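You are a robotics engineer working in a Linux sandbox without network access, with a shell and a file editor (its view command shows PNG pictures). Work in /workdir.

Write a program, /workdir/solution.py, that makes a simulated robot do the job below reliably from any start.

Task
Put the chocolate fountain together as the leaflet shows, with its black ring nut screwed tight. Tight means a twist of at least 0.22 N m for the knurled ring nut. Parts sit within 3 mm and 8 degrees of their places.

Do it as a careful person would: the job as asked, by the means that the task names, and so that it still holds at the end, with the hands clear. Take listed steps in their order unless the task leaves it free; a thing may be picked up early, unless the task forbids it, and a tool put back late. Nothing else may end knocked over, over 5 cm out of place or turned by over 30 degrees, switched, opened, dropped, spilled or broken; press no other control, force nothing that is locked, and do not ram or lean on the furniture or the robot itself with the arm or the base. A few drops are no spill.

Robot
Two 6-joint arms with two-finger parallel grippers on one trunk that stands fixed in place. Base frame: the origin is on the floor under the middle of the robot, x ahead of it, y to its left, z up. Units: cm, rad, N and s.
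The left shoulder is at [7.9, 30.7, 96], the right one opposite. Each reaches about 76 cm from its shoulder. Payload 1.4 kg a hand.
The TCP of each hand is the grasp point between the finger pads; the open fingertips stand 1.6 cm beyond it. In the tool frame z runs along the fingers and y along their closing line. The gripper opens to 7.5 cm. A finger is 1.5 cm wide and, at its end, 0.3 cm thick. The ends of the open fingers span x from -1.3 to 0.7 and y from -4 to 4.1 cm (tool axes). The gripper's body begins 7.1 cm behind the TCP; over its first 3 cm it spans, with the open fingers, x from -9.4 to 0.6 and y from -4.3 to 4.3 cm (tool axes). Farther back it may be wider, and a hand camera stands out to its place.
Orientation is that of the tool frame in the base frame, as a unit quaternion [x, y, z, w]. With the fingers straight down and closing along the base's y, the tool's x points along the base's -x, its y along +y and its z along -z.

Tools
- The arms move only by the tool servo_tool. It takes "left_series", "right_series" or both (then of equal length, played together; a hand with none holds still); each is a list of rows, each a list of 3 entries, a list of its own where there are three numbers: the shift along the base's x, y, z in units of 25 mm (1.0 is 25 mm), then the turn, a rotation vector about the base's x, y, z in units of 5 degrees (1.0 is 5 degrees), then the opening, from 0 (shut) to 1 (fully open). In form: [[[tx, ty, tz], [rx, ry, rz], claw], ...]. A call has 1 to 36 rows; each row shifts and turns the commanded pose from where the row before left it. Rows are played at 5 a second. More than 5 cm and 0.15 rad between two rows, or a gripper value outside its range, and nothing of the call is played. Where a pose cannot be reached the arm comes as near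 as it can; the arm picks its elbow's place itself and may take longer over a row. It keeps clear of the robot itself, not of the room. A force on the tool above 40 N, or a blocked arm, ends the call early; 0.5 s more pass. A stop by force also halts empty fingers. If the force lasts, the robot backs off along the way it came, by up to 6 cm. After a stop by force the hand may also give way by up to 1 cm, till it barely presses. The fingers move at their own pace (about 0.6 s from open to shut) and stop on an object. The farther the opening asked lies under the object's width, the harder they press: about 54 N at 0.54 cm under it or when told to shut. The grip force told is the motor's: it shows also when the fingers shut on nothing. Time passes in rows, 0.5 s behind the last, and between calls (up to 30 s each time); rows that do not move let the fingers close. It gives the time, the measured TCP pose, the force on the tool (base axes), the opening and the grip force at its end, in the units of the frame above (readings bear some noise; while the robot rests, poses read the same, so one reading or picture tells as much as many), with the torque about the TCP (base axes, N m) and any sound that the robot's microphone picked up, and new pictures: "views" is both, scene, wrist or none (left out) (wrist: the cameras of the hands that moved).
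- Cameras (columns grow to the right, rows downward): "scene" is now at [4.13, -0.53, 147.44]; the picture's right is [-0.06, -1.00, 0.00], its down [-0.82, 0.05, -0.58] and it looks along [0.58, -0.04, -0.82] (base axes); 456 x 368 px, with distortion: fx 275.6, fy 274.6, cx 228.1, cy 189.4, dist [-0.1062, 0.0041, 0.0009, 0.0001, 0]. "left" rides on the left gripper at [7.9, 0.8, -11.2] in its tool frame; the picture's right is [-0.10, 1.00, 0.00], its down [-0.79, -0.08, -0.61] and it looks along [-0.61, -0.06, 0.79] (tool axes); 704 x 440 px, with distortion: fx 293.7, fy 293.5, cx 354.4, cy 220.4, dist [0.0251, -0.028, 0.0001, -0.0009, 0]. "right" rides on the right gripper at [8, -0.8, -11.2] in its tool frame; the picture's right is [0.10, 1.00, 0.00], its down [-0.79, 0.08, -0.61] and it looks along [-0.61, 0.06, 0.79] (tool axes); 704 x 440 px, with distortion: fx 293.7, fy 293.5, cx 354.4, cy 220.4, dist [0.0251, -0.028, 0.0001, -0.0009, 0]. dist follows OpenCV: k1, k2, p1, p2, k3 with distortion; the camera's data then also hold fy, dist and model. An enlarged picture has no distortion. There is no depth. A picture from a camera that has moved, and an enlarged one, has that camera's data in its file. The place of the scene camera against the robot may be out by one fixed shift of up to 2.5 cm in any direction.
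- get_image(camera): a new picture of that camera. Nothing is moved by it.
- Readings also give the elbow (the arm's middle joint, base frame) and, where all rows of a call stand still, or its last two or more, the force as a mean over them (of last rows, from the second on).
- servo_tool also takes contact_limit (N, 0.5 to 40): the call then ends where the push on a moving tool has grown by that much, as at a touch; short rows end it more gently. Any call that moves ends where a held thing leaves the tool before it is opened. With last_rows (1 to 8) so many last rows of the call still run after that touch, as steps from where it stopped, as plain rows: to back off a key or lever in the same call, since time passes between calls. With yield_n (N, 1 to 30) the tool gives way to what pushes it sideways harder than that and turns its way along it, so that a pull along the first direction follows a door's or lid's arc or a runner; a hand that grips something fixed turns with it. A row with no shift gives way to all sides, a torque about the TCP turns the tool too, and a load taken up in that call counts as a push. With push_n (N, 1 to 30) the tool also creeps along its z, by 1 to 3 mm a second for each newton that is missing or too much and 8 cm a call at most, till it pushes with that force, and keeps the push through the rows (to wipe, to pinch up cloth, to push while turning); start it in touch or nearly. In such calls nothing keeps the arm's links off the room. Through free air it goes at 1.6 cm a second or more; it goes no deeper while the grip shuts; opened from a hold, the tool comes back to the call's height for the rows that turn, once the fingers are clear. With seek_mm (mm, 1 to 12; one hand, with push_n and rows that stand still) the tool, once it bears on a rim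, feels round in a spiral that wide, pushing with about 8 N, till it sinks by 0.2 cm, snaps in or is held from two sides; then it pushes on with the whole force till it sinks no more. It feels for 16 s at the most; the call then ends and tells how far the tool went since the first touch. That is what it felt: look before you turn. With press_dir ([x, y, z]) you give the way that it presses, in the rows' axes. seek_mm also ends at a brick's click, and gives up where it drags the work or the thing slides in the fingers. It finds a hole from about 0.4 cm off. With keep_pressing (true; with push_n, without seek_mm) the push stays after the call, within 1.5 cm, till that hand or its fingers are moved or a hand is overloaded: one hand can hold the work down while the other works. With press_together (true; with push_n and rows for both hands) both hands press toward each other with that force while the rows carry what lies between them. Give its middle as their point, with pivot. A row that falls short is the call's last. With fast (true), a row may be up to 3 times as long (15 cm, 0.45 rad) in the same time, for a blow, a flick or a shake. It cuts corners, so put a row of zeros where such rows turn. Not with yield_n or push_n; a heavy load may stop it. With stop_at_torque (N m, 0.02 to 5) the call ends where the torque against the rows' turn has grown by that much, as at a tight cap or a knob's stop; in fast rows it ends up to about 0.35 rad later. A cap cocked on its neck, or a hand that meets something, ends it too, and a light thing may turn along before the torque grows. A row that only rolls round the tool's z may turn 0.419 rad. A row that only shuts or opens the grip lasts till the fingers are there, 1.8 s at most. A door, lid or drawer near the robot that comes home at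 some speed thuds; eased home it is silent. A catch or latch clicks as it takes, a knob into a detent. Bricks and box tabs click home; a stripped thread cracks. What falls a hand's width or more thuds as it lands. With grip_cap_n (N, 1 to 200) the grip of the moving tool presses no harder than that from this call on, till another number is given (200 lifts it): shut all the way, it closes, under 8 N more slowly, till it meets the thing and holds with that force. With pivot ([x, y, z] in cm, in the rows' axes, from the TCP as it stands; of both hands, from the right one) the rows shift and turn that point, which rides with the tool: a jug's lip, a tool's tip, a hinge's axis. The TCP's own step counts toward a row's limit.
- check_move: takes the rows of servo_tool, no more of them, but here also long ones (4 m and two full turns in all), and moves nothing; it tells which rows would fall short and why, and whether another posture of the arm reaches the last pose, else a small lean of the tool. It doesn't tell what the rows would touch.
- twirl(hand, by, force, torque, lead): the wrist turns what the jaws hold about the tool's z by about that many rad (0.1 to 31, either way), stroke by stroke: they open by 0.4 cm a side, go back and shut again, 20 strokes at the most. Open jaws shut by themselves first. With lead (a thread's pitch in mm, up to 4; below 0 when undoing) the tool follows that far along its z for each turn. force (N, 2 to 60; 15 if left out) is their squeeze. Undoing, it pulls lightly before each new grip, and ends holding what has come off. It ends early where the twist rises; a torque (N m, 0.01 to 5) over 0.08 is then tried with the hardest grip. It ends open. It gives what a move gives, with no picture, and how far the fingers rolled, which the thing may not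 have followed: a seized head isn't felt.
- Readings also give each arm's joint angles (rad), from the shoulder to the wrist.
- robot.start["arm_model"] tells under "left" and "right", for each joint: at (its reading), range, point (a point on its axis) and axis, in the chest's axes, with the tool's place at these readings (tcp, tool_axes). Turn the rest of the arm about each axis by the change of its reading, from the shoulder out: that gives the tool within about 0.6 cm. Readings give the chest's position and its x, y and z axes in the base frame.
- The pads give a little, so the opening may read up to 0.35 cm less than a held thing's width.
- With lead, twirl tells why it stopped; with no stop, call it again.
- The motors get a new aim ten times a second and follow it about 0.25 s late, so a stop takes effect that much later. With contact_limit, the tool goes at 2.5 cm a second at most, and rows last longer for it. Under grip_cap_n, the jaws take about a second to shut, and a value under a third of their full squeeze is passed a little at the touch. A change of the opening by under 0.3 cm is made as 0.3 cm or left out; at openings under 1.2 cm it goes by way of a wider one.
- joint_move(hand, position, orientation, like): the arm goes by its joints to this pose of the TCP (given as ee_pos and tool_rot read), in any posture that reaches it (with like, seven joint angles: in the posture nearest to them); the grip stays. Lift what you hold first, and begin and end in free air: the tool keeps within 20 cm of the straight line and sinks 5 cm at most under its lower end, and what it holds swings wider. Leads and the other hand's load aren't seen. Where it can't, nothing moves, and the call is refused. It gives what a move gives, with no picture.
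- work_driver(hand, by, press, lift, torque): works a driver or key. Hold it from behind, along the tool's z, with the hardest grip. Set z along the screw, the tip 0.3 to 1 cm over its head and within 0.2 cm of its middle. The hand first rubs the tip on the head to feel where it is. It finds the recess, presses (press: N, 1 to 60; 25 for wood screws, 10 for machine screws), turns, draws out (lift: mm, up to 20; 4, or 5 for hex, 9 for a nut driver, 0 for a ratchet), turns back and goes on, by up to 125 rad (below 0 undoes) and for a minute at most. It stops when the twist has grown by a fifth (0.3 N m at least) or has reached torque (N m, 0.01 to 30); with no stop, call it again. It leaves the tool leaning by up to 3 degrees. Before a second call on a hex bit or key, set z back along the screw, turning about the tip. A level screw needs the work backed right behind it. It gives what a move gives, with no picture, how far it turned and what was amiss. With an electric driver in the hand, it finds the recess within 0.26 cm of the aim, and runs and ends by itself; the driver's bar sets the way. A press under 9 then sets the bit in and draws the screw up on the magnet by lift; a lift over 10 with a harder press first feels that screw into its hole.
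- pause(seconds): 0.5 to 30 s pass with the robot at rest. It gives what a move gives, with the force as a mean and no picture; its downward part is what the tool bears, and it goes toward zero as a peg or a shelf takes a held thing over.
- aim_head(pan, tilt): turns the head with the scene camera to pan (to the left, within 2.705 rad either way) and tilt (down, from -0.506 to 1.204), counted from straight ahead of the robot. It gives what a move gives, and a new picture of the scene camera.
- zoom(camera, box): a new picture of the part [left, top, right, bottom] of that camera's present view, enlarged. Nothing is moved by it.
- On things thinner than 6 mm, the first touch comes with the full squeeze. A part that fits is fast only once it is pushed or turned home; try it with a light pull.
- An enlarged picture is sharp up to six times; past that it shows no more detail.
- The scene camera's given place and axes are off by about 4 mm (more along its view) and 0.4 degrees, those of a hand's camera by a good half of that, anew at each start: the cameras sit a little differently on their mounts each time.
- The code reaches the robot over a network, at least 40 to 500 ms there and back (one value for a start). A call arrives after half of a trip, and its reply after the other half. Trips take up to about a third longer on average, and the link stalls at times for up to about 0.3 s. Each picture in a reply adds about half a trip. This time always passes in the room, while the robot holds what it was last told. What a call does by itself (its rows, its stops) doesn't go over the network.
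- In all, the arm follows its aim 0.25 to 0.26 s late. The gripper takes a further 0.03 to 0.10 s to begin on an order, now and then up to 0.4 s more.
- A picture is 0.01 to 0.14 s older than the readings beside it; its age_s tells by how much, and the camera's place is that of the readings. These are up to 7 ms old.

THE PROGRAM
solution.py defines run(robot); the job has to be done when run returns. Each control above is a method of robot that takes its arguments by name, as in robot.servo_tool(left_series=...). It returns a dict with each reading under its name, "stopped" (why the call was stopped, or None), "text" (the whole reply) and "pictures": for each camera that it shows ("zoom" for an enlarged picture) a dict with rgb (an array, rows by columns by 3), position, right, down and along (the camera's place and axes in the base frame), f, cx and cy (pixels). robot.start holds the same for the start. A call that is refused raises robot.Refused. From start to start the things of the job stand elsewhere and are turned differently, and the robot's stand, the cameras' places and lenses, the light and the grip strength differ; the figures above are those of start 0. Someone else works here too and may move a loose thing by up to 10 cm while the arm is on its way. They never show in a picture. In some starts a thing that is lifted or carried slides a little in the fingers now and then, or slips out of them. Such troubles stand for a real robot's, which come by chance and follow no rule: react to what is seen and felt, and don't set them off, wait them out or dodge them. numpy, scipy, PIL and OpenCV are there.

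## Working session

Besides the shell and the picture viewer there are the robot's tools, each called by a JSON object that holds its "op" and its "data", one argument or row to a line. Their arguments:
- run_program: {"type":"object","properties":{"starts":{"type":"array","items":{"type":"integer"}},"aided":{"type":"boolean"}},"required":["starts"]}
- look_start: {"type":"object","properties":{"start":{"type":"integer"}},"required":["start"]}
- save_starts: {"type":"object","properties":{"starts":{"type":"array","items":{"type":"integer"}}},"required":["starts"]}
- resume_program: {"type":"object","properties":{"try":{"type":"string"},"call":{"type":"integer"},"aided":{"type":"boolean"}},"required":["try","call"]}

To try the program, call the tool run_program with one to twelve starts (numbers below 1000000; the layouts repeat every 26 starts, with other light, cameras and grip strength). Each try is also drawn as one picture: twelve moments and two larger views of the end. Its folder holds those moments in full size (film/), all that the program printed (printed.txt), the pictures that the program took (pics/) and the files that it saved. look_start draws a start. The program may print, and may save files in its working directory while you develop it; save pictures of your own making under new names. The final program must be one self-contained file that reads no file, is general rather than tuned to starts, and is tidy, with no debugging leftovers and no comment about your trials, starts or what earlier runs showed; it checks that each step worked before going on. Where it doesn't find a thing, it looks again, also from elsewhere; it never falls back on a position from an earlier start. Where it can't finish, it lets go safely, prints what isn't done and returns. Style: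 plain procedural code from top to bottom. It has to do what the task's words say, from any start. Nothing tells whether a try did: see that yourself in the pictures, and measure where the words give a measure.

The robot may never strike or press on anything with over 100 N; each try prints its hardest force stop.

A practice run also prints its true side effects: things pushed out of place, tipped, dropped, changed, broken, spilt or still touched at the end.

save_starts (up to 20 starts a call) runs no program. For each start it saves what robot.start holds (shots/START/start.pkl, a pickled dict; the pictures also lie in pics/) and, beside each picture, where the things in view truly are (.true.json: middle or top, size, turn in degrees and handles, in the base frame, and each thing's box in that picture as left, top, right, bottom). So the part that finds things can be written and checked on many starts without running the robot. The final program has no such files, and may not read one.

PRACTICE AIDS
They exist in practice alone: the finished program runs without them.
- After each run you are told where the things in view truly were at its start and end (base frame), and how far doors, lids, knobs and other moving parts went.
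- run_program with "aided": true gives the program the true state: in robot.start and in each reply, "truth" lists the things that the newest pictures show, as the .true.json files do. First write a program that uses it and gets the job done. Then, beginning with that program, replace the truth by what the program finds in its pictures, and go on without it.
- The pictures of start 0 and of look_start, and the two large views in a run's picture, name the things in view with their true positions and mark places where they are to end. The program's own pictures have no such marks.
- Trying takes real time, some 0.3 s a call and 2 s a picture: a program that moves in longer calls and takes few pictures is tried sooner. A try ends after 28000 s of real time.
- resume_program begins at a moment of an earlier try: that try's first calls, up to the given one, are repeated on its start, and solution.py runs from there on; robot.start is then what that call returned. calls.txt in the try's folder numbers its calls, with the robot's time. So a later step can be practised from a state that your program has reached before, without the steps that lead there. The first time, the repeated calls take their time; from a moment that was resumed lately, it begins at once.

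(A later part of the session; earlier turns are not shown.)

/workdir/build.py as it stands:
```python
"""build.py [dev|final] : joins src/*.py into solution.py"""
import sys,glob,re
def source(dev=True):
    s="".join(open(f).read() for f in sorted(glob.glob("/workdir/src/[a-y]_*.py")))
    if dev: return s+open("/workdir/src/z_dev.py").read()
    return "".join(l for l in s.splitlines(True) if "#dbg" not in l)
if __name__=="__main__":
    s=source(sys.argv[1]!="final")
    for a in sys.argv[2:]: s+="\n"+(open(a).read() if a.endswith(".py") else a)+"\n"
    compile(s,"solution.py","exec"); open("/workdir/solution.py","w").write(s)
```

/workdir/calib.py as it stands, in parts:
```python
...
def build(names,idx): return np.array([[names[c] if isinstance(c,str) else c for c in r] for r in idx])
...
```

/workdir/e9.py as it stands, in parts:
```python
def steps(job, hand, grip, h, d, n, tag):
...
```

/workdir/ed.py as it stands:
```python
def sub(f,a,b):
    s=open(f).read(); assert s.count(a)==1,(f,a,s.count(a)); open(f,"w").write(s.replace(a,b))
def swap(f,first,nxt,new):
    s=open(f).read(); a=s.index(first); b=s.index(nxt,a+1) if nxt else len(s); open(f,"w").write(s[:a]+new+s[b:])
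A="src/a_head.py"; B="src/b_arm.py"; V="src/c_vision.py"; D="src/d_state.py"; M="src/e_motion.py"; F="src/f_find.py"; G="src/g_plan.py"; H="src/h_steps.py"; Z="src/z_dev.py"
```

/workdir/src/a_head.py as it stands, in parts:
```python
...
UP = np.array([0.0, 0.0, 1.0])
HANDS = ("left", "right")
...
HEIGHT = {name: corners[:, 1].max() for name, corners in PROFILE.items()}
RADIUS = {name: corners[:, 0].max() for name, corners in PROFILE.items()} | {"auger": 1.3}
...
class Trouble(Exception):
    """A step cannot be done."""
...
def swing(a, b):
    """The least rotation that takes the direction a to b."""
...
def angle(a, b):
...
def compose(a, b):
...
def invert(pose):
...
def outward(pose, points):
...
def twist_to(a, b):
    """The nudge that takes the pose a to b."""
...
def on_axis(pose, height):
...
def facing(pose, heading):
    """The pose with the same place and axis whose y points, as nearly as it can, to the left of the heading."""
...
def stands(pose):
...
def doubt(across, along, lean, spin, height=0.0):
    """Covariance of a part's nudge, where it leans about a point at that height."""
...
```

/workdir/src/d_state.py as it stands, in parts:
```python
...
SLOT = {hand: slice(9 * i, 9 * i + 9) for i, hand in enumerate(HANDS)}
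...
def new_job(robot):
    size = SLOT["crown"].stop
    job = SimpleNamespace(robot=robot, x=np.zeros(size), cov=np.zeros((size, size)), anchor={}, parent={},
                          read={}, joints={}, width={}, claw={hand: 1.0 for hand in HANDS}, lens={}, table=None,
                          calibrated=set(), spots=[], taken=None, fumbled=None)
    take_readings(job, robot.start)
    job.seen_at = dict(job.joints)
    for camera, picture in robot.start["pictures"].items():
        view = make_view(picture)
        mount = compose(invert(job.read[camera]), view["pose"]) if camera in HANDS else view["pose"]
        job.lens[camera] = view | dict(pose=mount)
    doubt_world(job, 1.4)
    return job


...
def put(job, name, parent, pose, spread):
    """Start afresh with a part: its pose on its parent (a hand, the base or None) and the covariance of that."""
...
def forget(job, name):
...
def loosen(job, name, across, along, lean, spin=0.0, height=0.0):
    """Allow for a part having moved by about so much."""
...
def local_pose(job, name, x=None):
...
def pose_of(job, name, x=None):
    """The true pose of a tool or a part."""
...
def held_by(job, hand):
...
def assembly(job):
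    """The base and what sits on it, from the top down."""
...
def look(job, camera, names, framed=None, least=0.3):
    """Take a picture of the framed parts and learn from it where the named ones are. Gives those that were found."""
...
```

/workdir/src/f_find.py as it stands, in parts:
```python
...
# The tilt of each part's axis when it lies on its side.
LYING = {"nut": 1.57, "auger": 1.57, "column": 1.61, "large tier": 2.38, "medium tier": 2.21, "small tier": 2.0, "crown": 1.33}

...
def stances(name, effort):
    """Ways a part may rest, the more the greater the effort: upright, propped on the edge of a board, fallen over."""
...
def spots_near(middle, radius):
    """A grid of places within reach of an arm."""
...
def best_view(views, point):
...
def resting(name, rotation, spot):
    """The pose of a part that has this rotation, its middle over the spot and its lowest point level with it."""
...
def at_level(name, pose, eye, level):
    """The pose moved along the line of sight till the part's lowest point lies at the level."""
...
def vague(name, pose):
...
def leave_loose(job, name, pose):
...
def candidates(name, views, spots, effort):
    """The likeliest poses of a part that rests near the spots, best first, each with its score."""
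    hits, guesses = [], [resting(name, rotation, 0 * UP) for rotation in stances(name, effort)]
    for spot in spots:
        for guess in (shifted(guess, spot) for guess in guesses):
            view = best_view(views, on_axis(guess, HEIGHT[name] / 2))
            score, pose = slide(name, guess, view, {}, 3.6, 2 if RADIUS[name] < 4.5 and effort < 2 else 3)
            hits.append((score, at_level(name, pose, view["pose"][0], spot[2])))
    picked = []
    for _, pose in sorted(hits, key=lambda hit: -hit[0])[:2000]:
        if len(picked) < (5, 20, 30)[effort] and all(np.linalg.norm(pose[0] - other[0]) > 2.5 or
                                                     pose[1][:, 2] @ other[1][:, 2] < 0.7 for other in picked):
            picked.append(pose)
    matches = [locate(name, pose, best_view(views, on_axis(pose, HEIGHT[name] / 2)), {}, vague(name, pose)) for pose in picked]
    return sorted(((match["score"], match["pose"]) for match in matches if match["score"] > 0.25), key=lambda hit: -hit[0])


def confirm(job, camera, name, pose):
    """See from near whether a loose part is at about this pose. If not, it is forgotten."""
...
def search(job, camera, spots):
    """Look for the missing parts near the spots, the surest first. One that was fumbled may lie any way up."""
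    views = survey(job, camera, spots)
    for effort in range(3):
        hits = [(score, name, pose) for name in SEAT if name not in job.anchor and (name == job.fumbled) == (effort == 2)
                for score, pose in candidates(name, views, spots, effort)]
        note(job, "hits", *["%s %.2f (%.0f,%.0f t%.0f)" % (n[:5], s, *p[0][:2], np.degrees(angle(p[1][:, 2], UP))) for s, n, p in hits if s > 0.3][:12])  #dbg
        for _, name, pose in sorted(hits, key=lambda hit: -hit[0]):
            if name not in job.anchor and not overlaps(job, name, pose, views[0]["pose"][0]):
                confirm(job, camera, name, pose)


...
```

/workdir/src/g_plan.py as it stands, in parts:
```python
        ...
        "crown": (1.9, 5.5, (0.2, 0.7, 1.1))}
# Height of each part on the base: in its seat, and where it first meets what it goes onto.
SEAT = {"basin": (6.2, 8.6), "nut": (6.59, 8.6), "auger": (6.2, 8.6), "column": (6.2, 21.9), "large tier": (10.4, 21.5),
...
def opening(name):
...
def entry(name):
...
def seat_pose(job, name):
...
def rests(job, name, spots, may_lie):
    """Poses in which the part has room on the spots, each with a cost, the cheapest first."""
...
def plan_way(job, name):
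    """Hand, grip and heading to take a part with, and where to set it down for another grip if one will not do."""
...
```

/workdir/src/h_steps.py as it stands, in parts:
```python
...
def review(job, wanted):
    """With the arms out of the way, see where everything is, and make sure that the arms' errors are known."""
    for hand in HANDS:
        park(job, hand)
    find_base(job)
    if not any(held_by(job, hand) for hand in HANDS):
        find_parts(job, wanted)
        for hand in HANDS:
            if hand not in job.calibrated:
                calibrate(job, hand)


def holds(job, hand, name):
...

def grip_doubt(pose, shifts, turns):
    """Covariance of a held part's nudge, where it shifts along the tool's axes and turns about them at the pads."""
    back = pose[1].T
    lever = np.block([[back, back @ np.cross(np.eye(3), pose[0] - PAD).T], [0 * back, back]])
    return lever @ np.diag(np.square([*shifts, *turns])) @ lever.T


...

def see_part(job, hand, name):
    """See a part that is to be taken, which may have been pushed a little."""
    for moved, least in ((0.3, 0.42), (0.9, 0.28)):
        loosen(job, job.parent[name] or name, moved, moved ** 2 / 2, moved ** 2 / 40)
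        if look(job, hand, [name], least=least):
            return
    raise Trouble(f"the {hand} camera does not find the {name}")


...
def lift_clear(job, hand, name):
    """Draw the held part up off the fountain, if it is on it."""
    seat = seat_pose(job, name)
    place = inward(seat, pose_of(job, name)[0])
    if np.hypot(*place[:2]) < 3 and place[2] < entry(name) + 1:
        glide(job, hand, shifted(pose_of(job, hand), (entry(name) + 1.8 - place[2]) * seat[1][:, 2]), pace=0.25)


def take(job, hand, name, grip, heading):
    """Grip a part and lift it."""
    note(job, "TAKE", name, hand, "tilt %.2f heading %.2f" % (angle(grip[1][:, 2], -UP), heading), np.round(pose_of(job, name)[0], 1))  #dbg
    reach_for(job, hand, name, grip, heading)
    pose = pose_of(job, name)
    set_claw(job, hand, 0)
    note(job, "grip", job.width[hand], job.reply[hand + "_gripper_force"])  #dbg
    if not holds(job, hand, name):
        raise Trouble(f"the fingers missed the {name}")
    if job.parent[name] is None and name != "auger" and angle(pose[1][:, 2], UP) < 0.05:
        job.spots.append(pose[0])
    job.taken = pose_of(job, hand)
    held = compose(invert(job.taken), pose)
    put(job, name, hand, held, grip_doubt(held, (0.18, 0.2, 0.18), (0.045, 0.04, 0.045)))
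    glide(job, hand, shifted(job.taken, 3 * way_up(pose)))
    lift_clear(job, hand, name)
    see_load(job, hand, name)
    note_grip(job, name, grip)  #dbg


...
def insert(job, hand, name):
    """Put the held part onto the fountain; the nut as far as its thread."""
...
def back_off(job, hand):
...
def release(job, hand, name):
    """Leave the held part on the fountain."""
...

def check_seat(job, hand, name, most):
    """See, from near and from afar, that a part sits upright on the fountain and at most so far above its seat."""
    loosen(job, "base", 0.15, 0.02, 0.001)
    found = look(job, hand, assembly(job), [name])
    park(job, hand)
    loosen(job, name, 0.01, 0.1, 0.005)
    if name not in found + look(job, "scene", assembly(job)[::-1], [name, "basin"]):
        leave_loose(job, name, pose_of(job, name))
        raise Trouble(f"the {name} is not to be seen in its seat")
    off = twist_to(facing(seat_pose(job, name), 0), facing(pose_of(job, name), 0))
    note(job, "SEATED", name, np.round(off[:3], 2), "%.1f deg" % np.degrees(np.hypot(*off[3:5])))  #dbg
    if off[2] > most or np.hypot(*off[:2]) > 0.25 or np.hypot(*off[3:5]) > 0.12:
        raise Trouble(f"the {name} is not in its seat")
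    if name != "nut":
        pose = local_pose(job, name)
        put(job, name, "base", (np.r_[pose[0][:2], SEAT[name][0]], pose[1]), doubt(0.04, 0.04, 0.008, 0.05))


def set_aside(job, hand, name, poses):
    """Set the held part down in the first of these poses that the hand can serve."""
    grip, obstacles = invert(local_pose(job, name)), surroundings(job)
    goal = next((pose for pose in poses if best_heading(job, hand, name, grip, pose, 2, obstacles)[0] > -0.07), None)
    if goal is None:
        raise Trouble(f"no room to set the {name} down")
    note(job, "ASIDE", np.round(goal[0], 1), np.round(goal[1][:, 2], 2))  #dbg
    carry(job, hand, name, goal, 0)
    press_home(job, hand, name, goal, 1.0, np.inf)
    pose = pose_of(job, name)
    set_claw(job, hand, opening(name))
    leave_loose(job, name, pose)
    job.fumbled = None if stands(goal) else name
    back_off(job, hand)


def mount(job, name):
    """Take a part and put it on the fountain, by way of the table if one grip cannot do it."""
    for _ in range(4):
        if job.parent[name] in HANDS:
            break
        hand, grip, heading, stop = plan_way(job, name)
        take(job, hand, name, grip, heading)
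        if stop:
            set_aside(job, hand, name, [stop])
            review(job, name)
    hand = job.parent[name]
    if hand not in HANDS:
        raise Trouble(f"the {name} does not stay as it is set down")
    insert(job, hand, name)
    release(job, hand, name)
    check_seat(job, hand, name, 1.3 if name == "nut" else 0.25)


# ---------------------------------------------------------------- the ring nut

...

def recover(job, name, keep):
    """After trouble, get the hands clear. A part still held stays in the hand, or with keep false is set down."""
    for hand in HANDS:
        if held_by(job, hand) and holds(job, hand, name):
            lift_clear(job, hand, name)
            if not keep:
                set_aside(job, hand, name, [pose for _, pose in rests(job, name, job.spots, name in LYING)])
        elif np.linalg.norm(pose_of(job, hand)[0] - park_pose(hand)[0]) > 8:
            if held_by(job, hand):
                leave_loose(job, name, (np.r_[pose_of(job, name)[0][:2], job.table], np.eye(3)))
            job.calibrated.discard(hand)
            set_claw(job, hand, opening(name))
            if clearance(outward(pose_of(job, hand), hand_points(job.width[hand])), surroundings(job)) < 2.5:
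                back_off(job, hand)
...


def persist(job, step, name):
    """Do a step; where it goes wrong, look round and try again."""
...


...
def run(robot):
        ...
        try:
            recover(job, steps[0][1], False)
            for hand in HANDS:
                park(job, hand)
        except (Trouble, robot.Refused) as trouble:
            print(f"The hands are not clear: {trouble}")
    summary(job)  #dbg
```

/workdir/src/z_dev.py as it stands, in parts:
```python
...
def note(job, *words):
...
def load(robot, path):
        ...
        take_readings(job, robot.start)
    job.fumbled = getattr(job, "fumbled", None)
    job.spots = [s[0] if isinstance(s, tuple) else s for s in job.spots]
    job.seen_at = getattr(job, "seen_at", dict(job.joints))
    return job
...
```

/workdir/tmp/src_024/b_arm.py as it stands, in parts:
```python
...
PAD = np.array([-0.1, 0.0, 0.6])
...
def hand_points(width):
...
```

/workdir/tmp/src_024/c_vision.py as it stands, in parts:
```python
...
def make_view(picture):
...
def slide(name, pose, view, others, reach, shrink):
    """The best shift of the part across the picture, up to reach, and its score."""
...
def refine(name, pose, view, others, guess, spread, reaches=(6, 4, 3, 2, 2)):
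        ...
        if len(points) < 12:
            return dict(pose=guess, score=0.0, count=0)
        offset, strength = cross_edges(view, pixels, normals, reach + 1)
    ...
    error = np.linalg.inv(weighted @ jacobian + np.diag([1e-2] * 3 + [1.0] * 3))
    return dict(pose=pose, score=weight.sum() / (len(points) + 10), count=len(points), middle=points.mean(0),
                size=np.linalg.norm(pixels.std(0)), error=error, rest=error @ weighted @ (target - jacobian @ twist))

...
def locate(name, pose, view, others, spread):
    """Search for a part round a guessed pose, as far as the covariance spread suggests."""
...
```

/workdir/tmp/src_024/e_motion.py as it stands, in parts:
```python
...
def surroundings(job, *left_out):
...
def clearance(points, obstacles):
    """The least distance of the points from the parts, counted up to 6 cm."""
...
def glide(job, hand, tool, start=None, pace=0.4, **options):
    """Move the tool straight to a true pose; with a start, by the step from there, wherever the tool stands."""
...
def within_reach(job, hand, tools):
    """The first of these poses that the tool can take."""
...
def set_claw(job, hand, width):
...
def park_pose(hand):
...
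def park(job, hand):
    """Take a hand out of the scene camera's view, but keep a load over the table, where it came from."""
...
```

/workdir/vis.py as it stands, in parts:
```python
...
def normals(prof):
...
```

```bash
cd /workdir; cat > q1.py <<'E'
import glob,pickle,re,collections,numpy as np,build
exec(build.source())
R=collections.defaultdict(list)
for f in sorted(glob.glob("runs/02[45]_*/dbg/*.pkl")):
    d=pickle.load(open(f,"rb"))
    cam=d["camera"]
    if cam=="scene": continue
    for n,p in d["parent"].items():
        if p==cam and n==d["name"]:
            job=pickle.load(open(f.split("dbg")[0]+"job_10.pkl","rb"))
            tool=compose(d["pose"],invert(job["lens"][cam]["pose"]))
            loc=compose(invert(tool),d["parts"][n])
            ax=loc[1][:,2]
            # point of the axis nearest to the pad
            s=(PAD-loc[0])@ax; near=loc[0]+s*ax
            R[n].append((f.split("/")[1],near[1],np.degrees(ax[1])))
for n,v in R.items():
    per=collections.defaultdict(list)
    for a,b,c in v: per[a].append((b,c))
    print(n," ".join("%s:%.2f/%.1f"%(a[2]+a[9:],*np.array(x)[-1]) for a,x in per.items()))
E
python q1.py
```

```text
basin 41:-8.76/-4.4 44:8.85/2.7 45:-8.58/-3.1 46:8.63/5.9 47:-8.72/-6.0 48:8.56/3.3 510:8.42/4.6 512:8.54/4.8 526:8.47/5.0 527:-8.42/-5.2 528:8.54/5.7 529:-8.16/-4.7 530:8.54/3.9 532:8.59/4.7 533:-8.53/-4.6 55:-8.57/-3.0
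nut 41:-0.14/-0.1 44:0.15/0.0 46:0.01/-0.0 47:-0.08/0.1 48:-0.03/-0.1 510:-0.12/0.2 512:-0.02/-0.5 526:-0.07/0.1 527:0.18/0.1 528:0.03/-0.2 529:0.42/-0.1 530:-0.09/-0.2 533:0.12/-0.1 55:0.06/-1.5
auger 41:-0.14/0.1 44:0.17/0.7 46:0.03/0.1 47:-0.10/0.1 48:-0.04/-0.0 510:-0.13/-0.1 512:-0.16/-0.2 526:-0.27/0.1 527:0.17/0.0 528:-0.08/-0.2 529:0.07/0.1 530:-0.06/-0.2 533:0.10/0.2 55:-0.03/-0.1
column 41:-0.06/-0.5 44:0.16/1.1 46:0.14/-0.1 47:-0.23/-0.1 48:-0.04/-0.3 510:0.01/-2.1 512:-0.17/-0.5 526:-0.28/-0.1 527:0.15/0.7 528:-0.08/0.4 529:0.42/0.5 530:-0.07/-0.2 533:0.10/-0.1 55:0.05/0.8
large tier 41:-0.14/0.2 44:0.15/-0.1 46:0.02/-0.3 47:-0.09/-0.1 48:-0.04/0.1 512:-0.17/0.0 526:-0.26/0.0 527:0.17/-0.1 528:-0.08/-0.2 529:0.07/-0.2 530:-0.06/-0.1 533:0.12/-0.0 55:-0.04/0.0
medium tier 41:-0.14/0.4 44:0.22/0.1 46:0.02/-0.1 47:-0.08/0.2 48:-0.05/-0.1 512:-0.02/-0.2 526:-0.27/0.2 527:0.17/0.1 528:0.03/0.0 529:0.07/0.1 530:-0.10/-0.3 533:0.12/-0.0 55:-0.05/-0.2
small tier 41:-0.14/0.0 44:0.17/1.1 46:0.01/-0.0 47:-0.08/0.1 48:-0.05/0.1 512:-0.17/0.4 526:-0.28/0.3 527:0.17/0.1 528:0.02/0.3 529:0.07/-0.1 530:-0.06/-0.2 533:0.11/0.1 55:0.07/0.0
crown 41:-0.14/-0.1 44:0.22/0.2 46:0.09/-0.2 47:-0.09/0.5 48:-0.03/0.1 512:-0.03/-0.1 526:-0.08/1.5 527:0.17/-0.3 529:0.41/5.6 530:-0.10/0.0 533:0.11/1.1 55:0.07/0.3
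```

```bash
cd /workdir; cat runs/025_start28/printed.txt | head -30; grep -n "hits\|TAKE\|TROUBLE" runs/025_start28/log.txt | cut -c1-260 | sed -n 1,24p; echo; cat runs/025_start32/printed.txt | head; grep -n "hits\|TAKE\|TROUBLE" runs/025_start32/log.txt | cut -c1-260 | head -14; ls runs/025_start28/pics | wc -l;  ls runs/025_start28/pics | head -5; cat runs/025_start28/pics/$(ls runs/025_start28/pics | grep json | sed -n 10p); nproc; df -h /workdir | tail -1
```

```text
small tier: the left arm was stopped: stopped in row 5 (left hand): the held thing left the tool; the commanded pose is now the measured one
  878 TROUBLE 
small tier: no hand can bring the small tier to its seat
  928 TROUBLE 
small tier: no hand can bring the small tier to its seat
  928 TROUBLE 
small tier: no hand can bring the small tier to its seat
  928 TROUBLE 
small tier: no hand can bring the small tier to its seat
  928 TROUBLE 
small tier: no hand can bring the small tier to its seat
  928 TROUBLE 
small tier: no hand can bring the small tier to its seat
  928 TROUBLE 
small tier: no hand can bring the small tier to its seat
  928 TROUBLE 
Stopped, giving up on the small tier. Not done: mount (small tier), mount (crown), inspect (crown)
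sim 928 s, looks 163
4:    8 hits basin 0.77 (60,36 t0) nut 0.46 (44,33 t1) nut 0.33 (82,-7 t15) auger 0.45 (58,-30 t0) auger 0.37 (57,-29 t1) colum 0.61 (72,-25 t1) colum 0.37 (25,-25 t0) large 0.51 (67,-13 t1) large 0.48 (67,-13 t2) mediu 0.50 (47,-10 t2) small 0.49 (40,-29 t13)
13:    8 hits
14:    8 hits
30:   76 TAKE basin left tilt 0.41 heading -0.10 [60.5 35.7 75.8]
83:  134 TAKE nut left tilt 0.27 heading 0.06 [43.7 32.3 76.4]
216:  505 TAKE auger right tilt 0.95 heading 0.00 [ 57.6 -29.8  75.7]
278:  573 TAKE column right tilt 1.22 heading 0.07 [ 71.4 -25.2  75.5]
352:  689 TAKE large tier right tilt 0.95 heading 0.47 [ 67.1 -13.2  76. ]
428:  774 TAKE medium tier left tilt 0.81 heading -0.78 [ 46.6 -10.4  75.9]
502:  851 TAKE small tier left tilt 0.81 heading -1.45 [ 40.2 -29.1  75.8]
516:  878 TROUBLE 
525:  892 hits
526:  892 hits
527:  892 hits small 0.52 (33,47 t112) small 0.51 (33,-7 t112) small 0.47 (36,-28 t0) small 0.43 (33,42 t112) small 0.42 (32,31 t112) small 0.40 (39,-21 t114) small 0.39 (39,35 t114) small 0.39 (39,39 t114) small 0.39 (33,22 t112) small 0.38 (38,-11 t113) smal
541:  928 TROUBLE 
549:  928 hits
550:  928 hits
551:  928 hits small 0.51 (33,-7 t112) small 0.49 (33,47 t112) small 0.47 (36,-28 t1) small 0.43 (33,42 t112) small 0.41 (39,40 t114) small 0.40 (33,22 t112) small 0.39 (39,-21 t114) small 0.39 (39,35 t114) small 0.38 (38,-11 t113) small 0.34 (35,-27 t117) sma
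553:  928 TROUBLE 
561:  928 hits
562:  928 hits
563:  928 hits small 0.52 (33,47 t112) small 0.48 (33,-7 t112) small 0.47 (36,-28 t0) small 0.43 (33,42 t112) small 0.40 (39,40 t114) small 0.40 (39,35 t114) small 0.39 (39,-21 t114) small 0.38 (33,22 t112) small 0.36 (32,-32 t109) small 0.36 (38,-10 t113) sma
565:  928 TROUBLE 
573:  928 hits

nut: the right camera does not find the nut
  159 TROUBLE 
nut: the right camera does not find the nut
  222 TROUBLE 
nut: no hand can bring the nut to its seat
  266 TROUBLE 
nut: the right camera does not find the nut
  297 TROUBLE 
nut: the right camera does not find the nut
  346 TROUBLE 
4:    7 hits basin 0.77 (52,33 t0) nut 0.41 (33,18 t13) nut 0.35 (76,-12 t16) auger 0.43 (49,-35 t0) colum 0.50 (75,-27 t0) colum 0.31 (81,-65 t0) large 0.47 (63,-14 t5) large 0.42 (62,-13 t5) mediu 0.54 (48,-19 t1) small 0.41 (41,-30 t0) crown 0.57 (34,34 t0)
13:    7 hits
14:    7 hits
32:   79 TAKE basin left tilt 0.41 heading -0.13 [52.2 33.3 76.9]
85:  139 TAKE nut right tilt 0.27 heading 1.05 [33.2 17.6 77.3]
90:  159 TROUBLE 
100:  173 hits
101:  173 hits
102:  173 hits nut 0.62 (85,-30 t90) nut 0.61 (21,-39 t90) nut 0.61 (86,-27 t90) nut 0.61 (80,-68 t90) nut 0.60 (83,-68 t90) nut 0.46 (38,-12 t80) nut 0.43 (31,10 t3) nut 0.40 (31,10 t179) nut 0.40 (38,-14 t101) nut 0.37 (77,-12 t90) nut 0.34 (74,-12 t89) nut 
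113:  208 TAKE nut right tilt 0.95 heading -0.73 [ 20.4 -38.4  78.9]
117:  222 TROUBLE 
127:  230 hits
128:  230 hits
129:  230 hits nut 0.64 (85,-30 t90) nut 0.61 (80,-69 t90) nut 0.61 (86,-27 t90) nut 0.59 (83,-68 t90) nut 0.49 (38,-14 t102) nut 0.45 (31,10 t3) nut 0.41 (31,10 t179) nut 0.41 (85,-30 t89) nut 0.38 (77,-12 t176) nut 0.37 (77,-12 t91) nut 0.35 (38,-12 t80) nut
604
000_left.json
000_left.png
000_right.json
000_right.png
000_scene.json
{"position": [4.21, 0.64, 147.54], "right": [0.0727, -0.9974, 0.0], "down": [-0.8083, -0.0589, -0.5858], "along": [0.5843, 0.0426, -0.8104], "f": 828.4, "cx": 307.5, "cy": 24.1, "age_s": 0.029}2
/dev/vda        252G  4.8G   77G   6% /
```

```bash
cd /workdir; ls runs/025_start28/pics | sed -n 5,12p;  python - <<'E'
import re
for r,t0,t1 in (("025_start28",878,893),("025_start32",159,174)):
    L=[l for l in open("runs/%s/calls.txt"%r) if l[0].isdigit()]
    print(r)
    for l in L:
        w=l.split()
        if t0-1<float(w[1])<t1: print(l.strip()[:110])
E
```

```text
000_scene.json
000_scene.png
004_zoom.json
004_zoom.png
005_zoom.json
005_zoom.png
006_zoom.json
006_zoom.png
025_start28
512 878.4 s servo_tool
513 880.2 s servo_tool
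514 888.2 s servo_tool
515 892.0 s servo_tool
516 892.1 s zoom
517 892.9 s zoom
025_start32
102 159.1 s servo_tool
103 159.3 s zoom
104 159.9 s zoom
105 162.1 s servo_tool
106 164.0 s servo_tool
107 171.9 s servo_tool
108 173.3 s servo_tool
109 173.5 s zoom
110 173.9 s zoom
```

```bash
cd /workdir; cp -r src tmp/src_028; python - <<'E'
exec(open("ed.py").read())
sub(V,'''    return dict(pose=pose, score=weight.sum() / (len(points) + 10), count=len(points), middle=points.mean(0),
''','''    # The score of the edges that run in the worst matched direction is low where a straight line passes for a part.
    worst = np.linalg.eigvals(np.linalg.solve(normals.T @ normals + 5 * np.eye(2), normals.T * weight @ normals)).real.min()
    return dict(pose=pose, score=weight.sum() / (len(points) + 10), worst=worst, count=len(points), middle=points.mean(0),
''')
sub(V,"return dict(pose=guess, score=0.0, count=0)","return dict(pose=guess, score=0.0, worst=0.0, count=0)")
E
cat > q2.py <<'E'
import glob,pickle,re,json,sys,time,numpy as np,build
from PIL import Image
exec(build.source())
def views_of(run,first,last):
    out=[]
    for f in sorted(glob.glob("runs/%s/pics/*_zoom.json"%run)):
        k=int(f.split("/")[-1].split("_")[0])
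        if first<=k<=last:
            p=json.load(open(f)); p["rgb"]=np.array(Image.open(f[:-4]+"png").convert("RGB")); out.append(make_view(p))
    return out
def cands(name, views, spots, effort):
    hits, guesses = [], [resting(name, rotation, 0 * UP) for rotation in stances(name, effort)]
    for spot in spots:
        for guess in (shifted(guess, spot) for guess in guesses):
            view = best_view(views, on_axis(guess, HEIGHT[name] / 2))
            score, pose = slide(name, guess, view, {}, 3.6, 2 if RADIUS[name] < 4.5 and effort < 2 else 3)
            hits.append((score, at_level(name, pose, view["pose"][0], spot[2])))
    picked = []
    for _, pose in sorted(hits, key=lambda hit: -hit[0])[:2000]:
        if len(picked) < (5, 20, 30)[effort] and all(np.linalg.norm(pose[0] - other[0]) > 2.5 or pose[1][:, 2] @ other[1][:, 2] < 0.7 for other in picked):
            picked.append(pose)
    return [locate(name, pose, best_view(views, on_axis(pose, HEIGHT[name] / 2)), {}, vague(name, pose)) for pose in picked]
if __name__=="__main__":
  for run,a,b,name,K in (("025_start28",518,541,"small tier",3),("025_start32",111,134,"nut",9)):
    job=pickle.load(open("runs/%s/job_%d.pkl"%(run,K),"rb"))
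    V=[v for v in views_of(run,a,b) if abs(v["focal"][0]/job["lens"]["scene"]["focal"][0]-3)<0.1]
    print(run,len(V),V[0]["image"].shape)
    spots=spots_near(np.array([46, 0, job["table"] + 0.5]), 70)
    for effort in (0,1,2):
        t=time.time(); M=sorted(cands(name,V,spots,effort),key=lambda m:-m["score"])[:10]
        print(effort,"%.0fs"%(time.time()-t)," | ".join("%.2f/%.2f (%.0f,%.0f t%.0f)"%(m["score"],m["worst"],*m["pose"][0][:2],np.degrees(angle(m["pose"][1][:,2],UP))) for m in M))
E
python q2.py
```

```text
Traceback (most recent call last):
  File "/workdir/q2.py", line 27, in <module>
    print(run,len(V),V[0]["image"].shape)
                     ~^^^
IndexError: list index out of range
```

```bash
cd /workdir; ls runs/025_start28/pics | grep json | tr '\n' ' ' | cut -c1-3000; tail -5 runs/025_start28/calls.txt; head -3 runs/025_start28/calls.txt;  ls runs/025_start32/pics | grep json | tr '\n' ' ' | cut -c1-1500
```

```text
000_left.json 000_right.json 000_scene.json 004_zoom.json 005_zoom.json 006_zoom.json 007_zoom.json 008_zoom.json 009_zoom.json 010_zoom.json 011_zoom.json 012_zoom.json 013_zoom.json 014_zoom.json 015_zoom.json 016_zoom.json 017_zoom.json 018_zoom.json 019_zoom.json 020_zoom.json 022_zoom.json 023_zoom.json 024_zoom.json 025_zoom.json 026_zoom.json 027_zoom.json 028_zoom.json 029_zoom.json 030_zoom.json 031_zoom.json 032_zoom.json 033_zoom.json 034_zoom.json 035_zoom.json 036_zoom.json 037_zoom.json 039_zoom.json 040_zoom.json 041_zoom.json 042_zoom.json 043_zoom.json 044_zoom.json 045_zoom.json 048_zoom.json 051_zoom.json 054_zoom.json 057_zoom.json 060_zoom.json 062_zoom.json 069_zoom.json 072_zoom.json 073_zoom.json 074_zoom.json 082_zoom.json 083_zoom.json 101_zoom.json 104_zoom.json 105_zoom.json 106_zoom.json 107_zoom.json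 108_zoom.json 109_zoom.json 110_zoom.json 111_zoom.json 112_zoom.json 115_zoom.json 116_zoom.json 118_zoom.json 119_zoom.json 126_zoom.json 129_zoom.json 130_zoom.json 131_zoom.json 136_zoom.json 137_zoom.json 155_zoom.json 157_zoom.json 158_zoom.json 159_zoom.json 160_zoom.json 161_zoom.json 162_zoom.json 163_zoom.json 165_zoom.json 167_zoom.json 169_zoom.json 175_zoom.json 185_zoom.json 193_zoom.json 201_zoom.json 210_zoom.json 218_zoom.json 226_zoom.json 237_zoom.json 244_zoom.json 252_zoom.json 260_zoom.json 269_zoom.json 277_zoom.json 286_zoom.json 293_zoom.json 316_zoom.json 317_zoom.json 318_zoom.json 319_zoom.json 320_zoom.json 321_zoom.json 322_zoom.json 324_zoom.json 326_zoom.json 329_zoom.json 334_zoom.json 336_zoom.json 337_zoom.json 338_zoom.json 345_zoom.json 346_zoom.json 363_zoom.json 366_zoom.json 367_zoom.json 368_zoom.json 369_zoom.json 370_zoom.json 371_zoom.json 372_zoom.json 375_zoom.json 377_zoom.json 380_zoom.json 384_zoom.json 386_zoom.json 387_zoom.json 388_zoom.json 394_zoom.json 395_zoom.json 426_zoom.json 430_zoom.json 431_zoom.json 432_zoom.json 433_zoom.json 434_zoom.json 435_zoom.json 437_zoom.json 440_zoom.json 444_zoom.json 446_zoom.json 447_zoom.json 448_zoom.json 457_zoom.json 458_zoom.json 486_zoom.json 489_zoom.json 490_zoom.json 491_zoom.json 492_zoom.json 493_zoom.json 496_zoom.json 498_zoom.json 504_zoom.json 507_zoom.json 508_zoom.json 509_zoom.json 515_zoom.json 516_zoom.json 540_zoom.json 543_zoom.json 544_zoom.json 545_zoom.json 546_zoom.json 549_zoom.json 550_zoom.json 552_zoom.json 553_zoom.json 557_zoom.json 558_zoom.json 563_zoom.json 564_zoom.json 565_zoom.json 566_zoom.json 567_zoom.json 568_zoom.json 569_zoom.json 570_zoom.json 571_zoom.json 572_zoom.json 573_zoom.json 574_zoom.json 575_zoom.json 576_zoom.json 578_zoom.json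 579_zoom.json 580_zoom.json 581_zoom.json 583_zoom.json 585_zoom.json 586_zoom.json 587_zoom.json 588_zoom.json 589_zoom.json 590_zoom.json 591_zoom.json 592_zoom.json 593_zoom.json 594_zoom.json 595_zoom.json 596_zoom.json 597_zoom.json 598_zoom.json 599_zoom.json 600_zoom.json 601_zoom.json 602_zoom.json 603_zoom.json 605_zoom.json 606_zoom.json 60
641 1071.6 s zoom
642 1071.8 s zoom
643 1072.0 s zoom
644 1072.2 s zoom
645 1092.5 s zoom
1 3.4 s servo_tool
2 7.9 s servo_tool
3 8.0 s zoom
000_left.json 000_right.json 000_scene.json 004_zoom.json 005_zoom.json 006_zoom.json 007_zoom.json 008_zoom.json 009_zoom.json 010_zoom.json 011_zoom.json 012_zoom.json 013_zoom.json 014_zoom.json 015_zoom.json 016_zoom.json 017_zoom.json 018_zoom.json 019_zoom.json 020_zoom.json 022_zoom.json 023_zoom.json 024_zoom.json 025_zoom.json 026_zoom.json 027_zoom.json 028_zoom.json 029_zoom.json 030_zoom.json 031_zoom.json 032_zoom.json 033_zoom.json 034_zoom.json 035_zoom.json 036_zoom.json 037_zoom.json 039_zoom.json 040_zoom.json 041_zoom.json 042_zoom.json 043_zoom.json 044_zoom.json 045_zoom.json 048_zoom.json 051_zoom.json 054_zoom.json 057_zoom.json 060_zoom.json 063_zoom.json 071_zoom.json 074_zoom.json 075_zoom.json 076_zoom.json 083_zoom.json 084_zoom.json 102_zoom.json 105_zoom.json 106_zoom.json 107_zoom.json 108_zoom.json 109_zoom.json 110_zoom.json 111_zoom.json 112_zoom.json 113_zoom.json 117_zoom.json 120_zoom.json 121_zoom.json 128_zoom.json 129_zoom.json 130_zoom.json 131_zoom.json 132_zoom.json 133_zoom.json 134_zoom.json 135_zoom.json 136_zoom.json 137_zoom.json 138_zoom.json 139_zoom.json 140_zoom.json 141_zoom.json 142_zoom.json 143_zoom.json 144_zoom.json 145_zoom.json 146_zoom.json 147_zoom.json 148_zoom.json 150_zoom.json 151_zoom.json 153_zoom.json 155_zoom.json 158_zoom.json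 161_zoom.json 162_zoom.json 165_zoom.json 166_zoom.json 167_zoom.json 168_zoom.json 169_zoom.json 170_zoom.json 171_zoom.json 173_zoom.json 174_zoom.json 175_zoom.json 176_zoom.json 
```

```bash
cd /workdir; python - <<'E'
import glob,json
for run in ("025_start28","025_start32"):
    print(run,[int(f.split("/")[-1][:3]) for f in sorted(glob.glob("runs/%s/pics/*_zoom.json"%run)) if 800<json.load(open(f))["f"]<860 and json.load(open(f))["position"][2]>140])
E
```

```text
025_start28 [8, 9, 10, 12, 13, 14, 25, 26, 28, 29, 30, 31, 32, 568, 569, 571, 572, 573, 574, 575, 591, 592, 594, 595, 596, 597, 598, 610, 611, 613, 614, 615, 616, 617, 628, 629, 631, 632, 633, 634, 635, 647, 648, 650, 651, 652, 653, 654, 665, 666, 668, 669, 670, 671, 672, 684, 685, 687, 688, 689, 690, 691]
025_start32 []
```

```bash
cd /workdir; python - <<'E'
import glob,json
for run,a,b in (("025_start28",555,590),("025_start32",128,156)):
    print(run,[(int(f.split("/")[-1][:3]),round(json.load(open(f))["f"])) for f in sorted(glob.glob("runs/%s/pics/*_zoom.json"%run)) if a<=int(f.split("/")[-1][:3])<=b])
E
awk '$2>891 && $2<930' runs/025_start28/calls.txt | tr '\n' ';' | cut -c1-900
```

```text
025_start28 [(557, 711), (558, 603), (563, 1261), (564, 1540), (565, 734), (566, 740), (567, 695), (568, 810), (569, 814), (570, 771), (571, 832), (572, 836), (573, 803), (574, 811), (575, 814), (576, 772), (578, 735), (579, 741), (580, 696), (581, 1467), (583, 340), (585, 1273), (586, 1273), (587, 1540), (588, 734), (589, 740), (590, 695)]
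025_start32 [(128, 1386), (129, 1407), (130, 1410), (131, 1506), (132, 1500), (133, 1448), (134, 1434), (135, 622), (136, 652), (137, 626), (138, 716), (139, 733), (140, 719), (141, 742), (142, 758), (143, 744), (144, 716), (145, 734), (146, 719), (147, 623), (148, 654), (150, 628), (151, 1399), (153, 1302), (155, 395)]
515 892.0 s servo_tool;516 892.1 s zoom;517 892.9 s zoom;518 893.2 s zoom;519 893.4 s zoom;520 893.6 s zoom;521 893.8 s zoom;522 894.0 s zoom;523 894.2 s zoom;524 894.4 s zoom;525 894.6 s zoom;526 894.9 s zoom;527 895.0 s zoom;528 895.3 s zoom;529 895.5 s zoom;530 895.6 s zoom;531 895.9 s zoom;532 896.0 s zoom;533 917.4 s zoom;534 922.3 s servo_tool;535 922.5 s zoom;536 928.4 s servo_tool;537 928.5 s zoom;538 929.7 s zoom;
```

```bash
cd /workdir; sed -i 's/("025_start28",518,541,"small tier",3),("025_start32",111,134,"nut",9)/("025_start28",565,580,"small tier",3),("025_start32",135,150,"nut",9)/; s/V=\[v for v in views_of(run,a,b) if .*$/V=views_of(run,a,b)/' q2.py; python q2.py
```

```text
025_start28 15 (373, 456, 3)
0 4s 0.47/0.43 (36,-28 t0) | 0.30/0.24 (79,-7 t11) | 0.22/0.20 (65,12 t18) | 0.21/0.14 (80,9 t9) | 0.21/0.19 (41,44 t16)
1 11s 0.47/0.43 (36,-28 t0) | 0.29/0.23 (65,13 t2) | 0.27/0.25 (78,-8 t21) | 0.26/0.21 (80,-7 t20) | 0.25/0.17 (80,9 t12) | 0.24/0.17 (57,13 t25) | 0.24/0.20 (77,8 t25) | 0.22/0.21 (41,44 t19) | 0.22/0.16 (31,-31 t22) | 0.22/0.14 (31,42 t24)
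2 17s 0.52/0.10 (33,47 t112) | 0.51/0.09 (33,-7 t112) | 0.47/0.43 (36,-28 t0) | 0.43/0.11 (33,42 t112) | 0.42/0.07 (32,31 t112) | 0.40/0.08 (39,-21 t114) | 0.39/0.05 (39,35 t114) | 0.39/0.04 (39,39 t114) | 0.39/0.06 (33,22 t112) | 0.38/0.05 (38,-11 t113)
025_start32 15 (373, 456, 3)
0 3s 0.41/0.39 (31,10 t5) | 0.29/0.24 (76,-12 t16) | 0.27/0.23 (35,34 t18) | 0.24/0.21 (42,-32 t13) | 0.21/0.18 (44,-1 t12)
1 8s 0.31/0.26 (77,3 t3) | 0.29/0.26 (76,-12 t22) | 0.28/0.26 (35,34 t17) | 0.28/0.22 (45,-1 t13) | 0.27/0.24 (31,10 t19) | 0.25/0.20 (49,-19 t13) | 0.25/0.24 (42,-32 t11) | 0.23/0.16 (53,-11 t1) | 0.23/0.22 (66,-14 t8) | 0.22/0.16 (82,15 t19)
2 13s 0.62/0.00 (85,-30 t90) | 0.61/0.04 (21,-39 t90) | 0.61/0.00 (86,-27 t90) | 0.61/0.00 (80,-68 t90) | 0.60/0.00 (83,-68 t90) | 0.46/0.01 (38,-12 t80) | 0.43/0.40 (31,10 t3) | 0.40/0.40 (31,10 t179) | 0.40/0.02 (38,-14 t101) | 0.37/0.33 (77,-12 t90)
```

```bash
cd /workdir; python - <<'E'
exec(open("ed.py").read())
# --- search
sub(F,'LYING = {"nut": 1.57, "auger"','LYING = {"auger"')
sub(F,'''    return sorted(((match["score"], match["pose"]) for match in matches if match["score"] > 0.25), key=lambda hit: -hit[0])
''','''    hits = [(min(match["score"], (3 if stands(match["pose"]) else 1.3) * match["worst"]), match["pose"]) for match in matches]
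    return sorted((hit for hit in hits if hit[0] > 0.25), key=lambda hit: -hit[0])
''')
sub(F,'''    for effort in range(3):
        hits = [(score, name, pose) for name in SEAT if name not in job.anchor and (name == job.fumbled) == (effort == 2)
                for score, pose in candidates(name, views, spots, effort)]
''','''    for efforts in ((0, 2), (1,)):
        hits = [(score - 0.06 * sum(np.linalg.norm(pose[0] - place) < 2 for place in job.failed_at), name, pose)
                for name in SEAT if name not in job.anchor for effort in efforts if effort < 2 or name == job.fumbled
                for score, pose in candidates(name, views, spots, effort)]
''')
sub(D,"calibrated=set(), spots=[], taken=None, fumbled=None)","calibrated=set(), spots=[], taken=None, fumbled=None, failed_at=[])")
sub(Z,'''    job.fumbled = getattr(job, "fumbled", None)
''','''    job.fumbled = getattr(job, "fumbled", None)
    job.failed_at = getattr(job, "failed_at", [])
''')
# --- in-hand pose
swap(H,"def grip_doubt(","def see_part(",'''def grip_doubt(name, pose, slide, sideways, pitch):
    """Covariance of a held part's nudge, where it slides on the pads and pitches about the line between them."""
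    back, roll = pose[1].T, 0.045 if name in ROCKS else 0.008
    lever = np.block([[back, back @ np.cross(np.eye(3), pose[0] - PAD).T], [0 * back, back]])
    return lever @ np.diag(np.square([slide, sideways, slide, roll, pitch, roll])) @ lever.T + doubt(0, 0, 0, 0.04)


def see_load(job, hand, name):
    """See how the held part lies in the fingers, in which it may have slid. A faint match counts only after clear ones fail."""
    for camera, slid, least in ((hand, 0.1, 0.42), (hand, 0.5, 0.42), (hand, 0.1, 0.3), (hand, 0.5, 0.26),
                                ("scene", 0.6, 0.36), (hand, 1.3, 0.28)):
        more = min(slid, 0.5) ** 2 * grip_doubt(name, local_pose(job, name), 0, 0.15, 0)
        more = grip_doubt(name, local_pose(job, name), 0.8, 0.15, 0.22) * slid ** 2
        job.cov[SLOT[name], SLOT[name]] += more
        if holds(job, hand, name) and look(job, camera, [name], least=least):
            return
        job.cov[SLOT[name], SLOT[name]] -= more
    raise Trouble(f"the {name} is not in the fingers as it should be")


''')
sub(H,'''        more = min(slid, 0.5) ** 2 * grip_doubt(name, local_pose(job, name), 0, 0.15, 0)
        more = grip_doubt(name, local_pose(job, name), 0.8, 0.15, 0.22) * slid ** 2
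''','''        more = slid ** 2 * grip_doubt(name, local_pose(job, name), 0.8, 0.15, 0.22)
''')
sub(H,'''    held = compose(invert(job.taken), pose)
    put(job, name, hand, held, grip_doubt(held, (0.18, 0.2, 0.18), (0.045, 0.04, 0.045)))
''','''    held = compose(invert(job.taken), pose)
    if name not in ROCKS:
        square = swing(held[1][:, 2], held[1][:, 2] * (1, 0, 1))
        held = PAD + square @ (held[0] - PAD), square @ held[1]
    put(job, name, hand, held, grip_doubt(name, held, 0.18, 0.2, 0.04))
''')
sub(G,'''# Height of each part on the base:''','''ROCKS = ("basin", "crown")  # held by a slanting wall; the pads set the other parts square between them
# Height of each part on the base:''')
# --- recovery
sub(H,'''        glide(job, hand, shifted(pose_of(job, hand), (entry(name) + 1.8 - place[2]) * seat[1][:, 2]), pace=0.25)
''','''        tools = [shifted(pose_of(job, hand), (entry(name) + gap - place[2]) * seat[1][:, 2]) for gap in (1.8, 1.2, 0.6)]
        glide(job, hand, within_reach(job, hand, tools), pace=0.25)
''')
swap(H,"def recover(","def persist(",'''def free_hand(job, hand, name, keep):
    """After trouble, get a hand clear. A part that it still holds stays in it, or with keep false is set down."""
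    if held_by(job, hand) and holds(job, hand, name):
        try:
            lift_clear(job, hand, name)
        except Trouble:
            return release(job, hand, name)
        if not keep:
            set_aside(job, hand, name, [pose for _, pose in rests(job, name, job.spots, name in LYING)])
    elif np.linalg.norm(pose_of(job, hand)[0] - park_pose(hand)[0]) > 8:
        if held_by(job, hand):
            forget(job, name)
        job.calibrated.discard(hand)
        set_claw(job, hand, opening(name))
        if clearance(outward(pose_of(job, hand), hand_points(job.width[hand])), surroundings(job)) < 2.5:
            back_off(job, hand)


def recover(job, name, keep):
    """Get the hands clear, and trust no longer where a loose part was thought to be."""
    if name in job.anchor and job.parent[name] is None:
        job.failed_at.append(pose_of(job, name)[0])
    for hand in HANDS:
        free_hand(job, hand, name, keep)
    if job.parent.get(name) is None:
        job.fumbled = name


''')
sub(H,'''        try:
            recover(job, steps[0][1], False)
            for hand in HANDS:
                park(job, hand)
        except (Trouble, robot.Refused) as trouble:
            print(f"The hands are not clear: {trouble}")
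''','''        for hand in HANDS:
            try:
                free_hand(job, hand, steps[0][1], False)
                park(job, hand)
            except (Trouble, robot.Refused) as trouble:
                print(f"The {hand} hand is not clear: {trouble}")
''')
E
grep -n "job.fumbled\|forget(" src/*.py | grep -v z_dev
```

```text
src/d_state.py:52:def forget(job, name):
src/f_find.py:96:        forget(job, name)
src/f_find.py:104:                for name in SEAT if name not in job.anchor for effort in efforts if effort < 2 or name == job.fumbled
src/f_find.py:170:        if name == job.fumbled:
src/f_find.py:171:            forget(job, name)
src/f_find.py:179:    job.fumbled = None
src/h_steps.py:292:    job.fumbled = None if stands(goal) else name
src/h_steps.py:407:            forget(job, name)
src/h_steps.py:421:        job.fumbled = name
```

```bash
cd /workdir; python - <<'E'
exec(open("ed.py").read())
sub(H,'''        if held_by(job, hand):
            forget(job, name)
''','''        if held_by(job, hand):
            leave_loose(job, name, (np.r_[pose_of(job, name)[0][:2], job.table], np.eye(3)))
''')
sub(F,'''        if name == job.fumbled:
            forget(job, name)
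        else:
            confirm(job, "scene", name, pose)
''','''        if name != job.fumbled:
            confirm(job, "scene", name, pose)
            continue
        # It may have dropped into its seat.
        put(job, name, "base", (SEAT[name][0] * UP, np.eye(3)), doubt(0.05, 0.5, 0.02, 1.2 if name in ("auger", "nut") else 0))
        if not look(job, "scene", [name], least=0.42):
            forget(job, name)
''')
swap(H,"def check_seat(","def set_aside(",'''def in_seat(job, name):
    """Whether a part sits upright in its seat; the nut, on its thread."""
    off = twist_to(facing(seat_pose(job, name), 0), facing(pose_of(job, name), 0))
    note(job, "SEATED" if job.parent[name] == "base" else "loose", name, np.round(off[:3], 2), "%.1f deg" % np.degrees(np.hypot(*off[3:5])))  #dbg
    return (job.parent[name] == "base" and off[2] < (1.3 if name == "nut" else 0.25)
            and np.hypot(*off[:2]) < 0.25 and np.hypot(*off[3:5]) < 0.12)


''')
swap(H,"def mount(","# ---------------------------------------------------------------- the ring nut",'''def fetch(job, name):
    """Take a part with a grip that can seat it, by way of the table if need be. Gives the hand."""
    for _ in range(4):
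        if job.parent[name] in HANDS:
            return job.parent[name]
        hand, grip, heading, stop = plan_way(job, name)
        take(job, hand, name, grip, heading)
        if stop:
            set_aside(job, hand, name, [stop])
            review(job, name)
    raise Trouble(f"the {name} does not stay as it is set down")


def mount(job, name):
    """Put a part on the fountain, and see from near and from afar that it sits in its seat."""
    found = []
    if not in_seat(job, name):
        hand = fetch(job, name)
        insert(job, hand, name)
        release(job, hand, name)
        loosen(job, "base", 0.15, 0.02, 0.001)
        found = look(job, hand, assembly(job), [name])
        park(job, hand)
    loosen(job, name, 0.01, 0.1, 0.005)
    if name not in found + look(job, "scene", assembly(job)[::-1], [name, "basin"]):
        leave_loose(job, name, pose_of(job, name))
        raise Trouble(f"the {name} is not to be seen in its seat")
    if not in_seat(job, name):
        raise Trouble(f"the {name} is not in its seat")
    if name != "nut":
        pose = local_pose(job, name)
        put(job, name, "base", (np.r_[pose[0][:2], SEAT[name][0]], pose[1]), doubt(0.04, 0.04, 0.008, 0.05))


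''')
E
grep -n "SEATED\|TAKE crown\|TROUBLE\|pressed\|FINAL" runs/025_start5/log.txt | tail -22 | cut -c1-150; cat runs/025_start5/printed.txt
```

```text
131:  175 SEATED nut [-0.02 -0.    0.79] 0.3 deg
243:  512 pressed 0.64 at 1.46 sank [-1.17, -0.88, -1.09]
249:  519 pressed 0.79 at -0.02  [-0.33, -0.56, -0.12]
258:  532 SEATED auger [0.06 0.02 0.08] 0.2 deg
326:  622 pressed 0.83 at 1.81 sank [-4.07, 3.8, 8.65]
331:  628 pressed 0.89 at -0.47  [-1.99, 3.42, 7.93]
342:  638 SEATED column [0.02 0.01 0.28] 0.7 deg
343:  638 TROUBLE 
412:  706 pressed 0.96 at -0.16  [0.01, -0.42, -2.94]
421:  716 SEATED column [0.02 0.02 0.1 ] 0.0 deg
489:  784 pressed 0.71 at 0.07  [-0.95, -0.78, -1.18]
499:  799 SEATED large tier [-0.03  0.03  0.02] 0.2 deg
558:  858 pressed 0.75 at -0.07  [-0.99, -0.62, -1.05]
569:  873 SEATED medium tier [0.04 0.01 0.02] 0.2 deg
628:  935 pressed 0.80 at 0.11  [-1.29, 0.12, -1.46]
640:  944 SEATED small tier [ 0.02 -0.04 -0.  ] 0.1 deg
649:  944 TAKE crown left tilt 0.68 heading 0.04 [24.2 50.4 75.8]
672:  986 pressed 0.86 at -0.07  [1.55, -0.04, -0.67]
681:  996 TAKE crown left tilt 0.68 heading 0.41 [45.9 47.5 76.3]
727: 1038 pressed 0.84 at 0.02  [-0.63, 0.14, -0.9]
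739: 1047 SEATED crown [-0.03  0.   -0.01] 0.1 deg
755: 1047 FINAL basin -0.02 nut -0.01 auger 0.02 colum 0.02 large -0.02 mediu -0.04 small -0.05 crown -0.03
column: the column is not in its seat
  638 TROUBLE 
 1047 FINAL basin -0.02 nut -0.01 auger 0.02 colum 0.02 large -0.02 mediu -0.04 small -0.05 crown -0.03
The fountain is together and its nut is tight.
sim 1047 s, looks 183
```

```bash
cd /workdir; python - <<'E'
exec(open("ed.py").read())
sub(H,'''    return (job.parent[name] == "base" and off[2] < (1.3 if name == "nut" else 0.25)
''','''    return (job.parent[name] == "base" and off[2] < {"nut": 1.3, "column": 0.5}.get(name, 0.3)
''')
E
python build.py dev && python -m pyflakes solution.py 2>/dev/null | head
```

```text
(no output)
```

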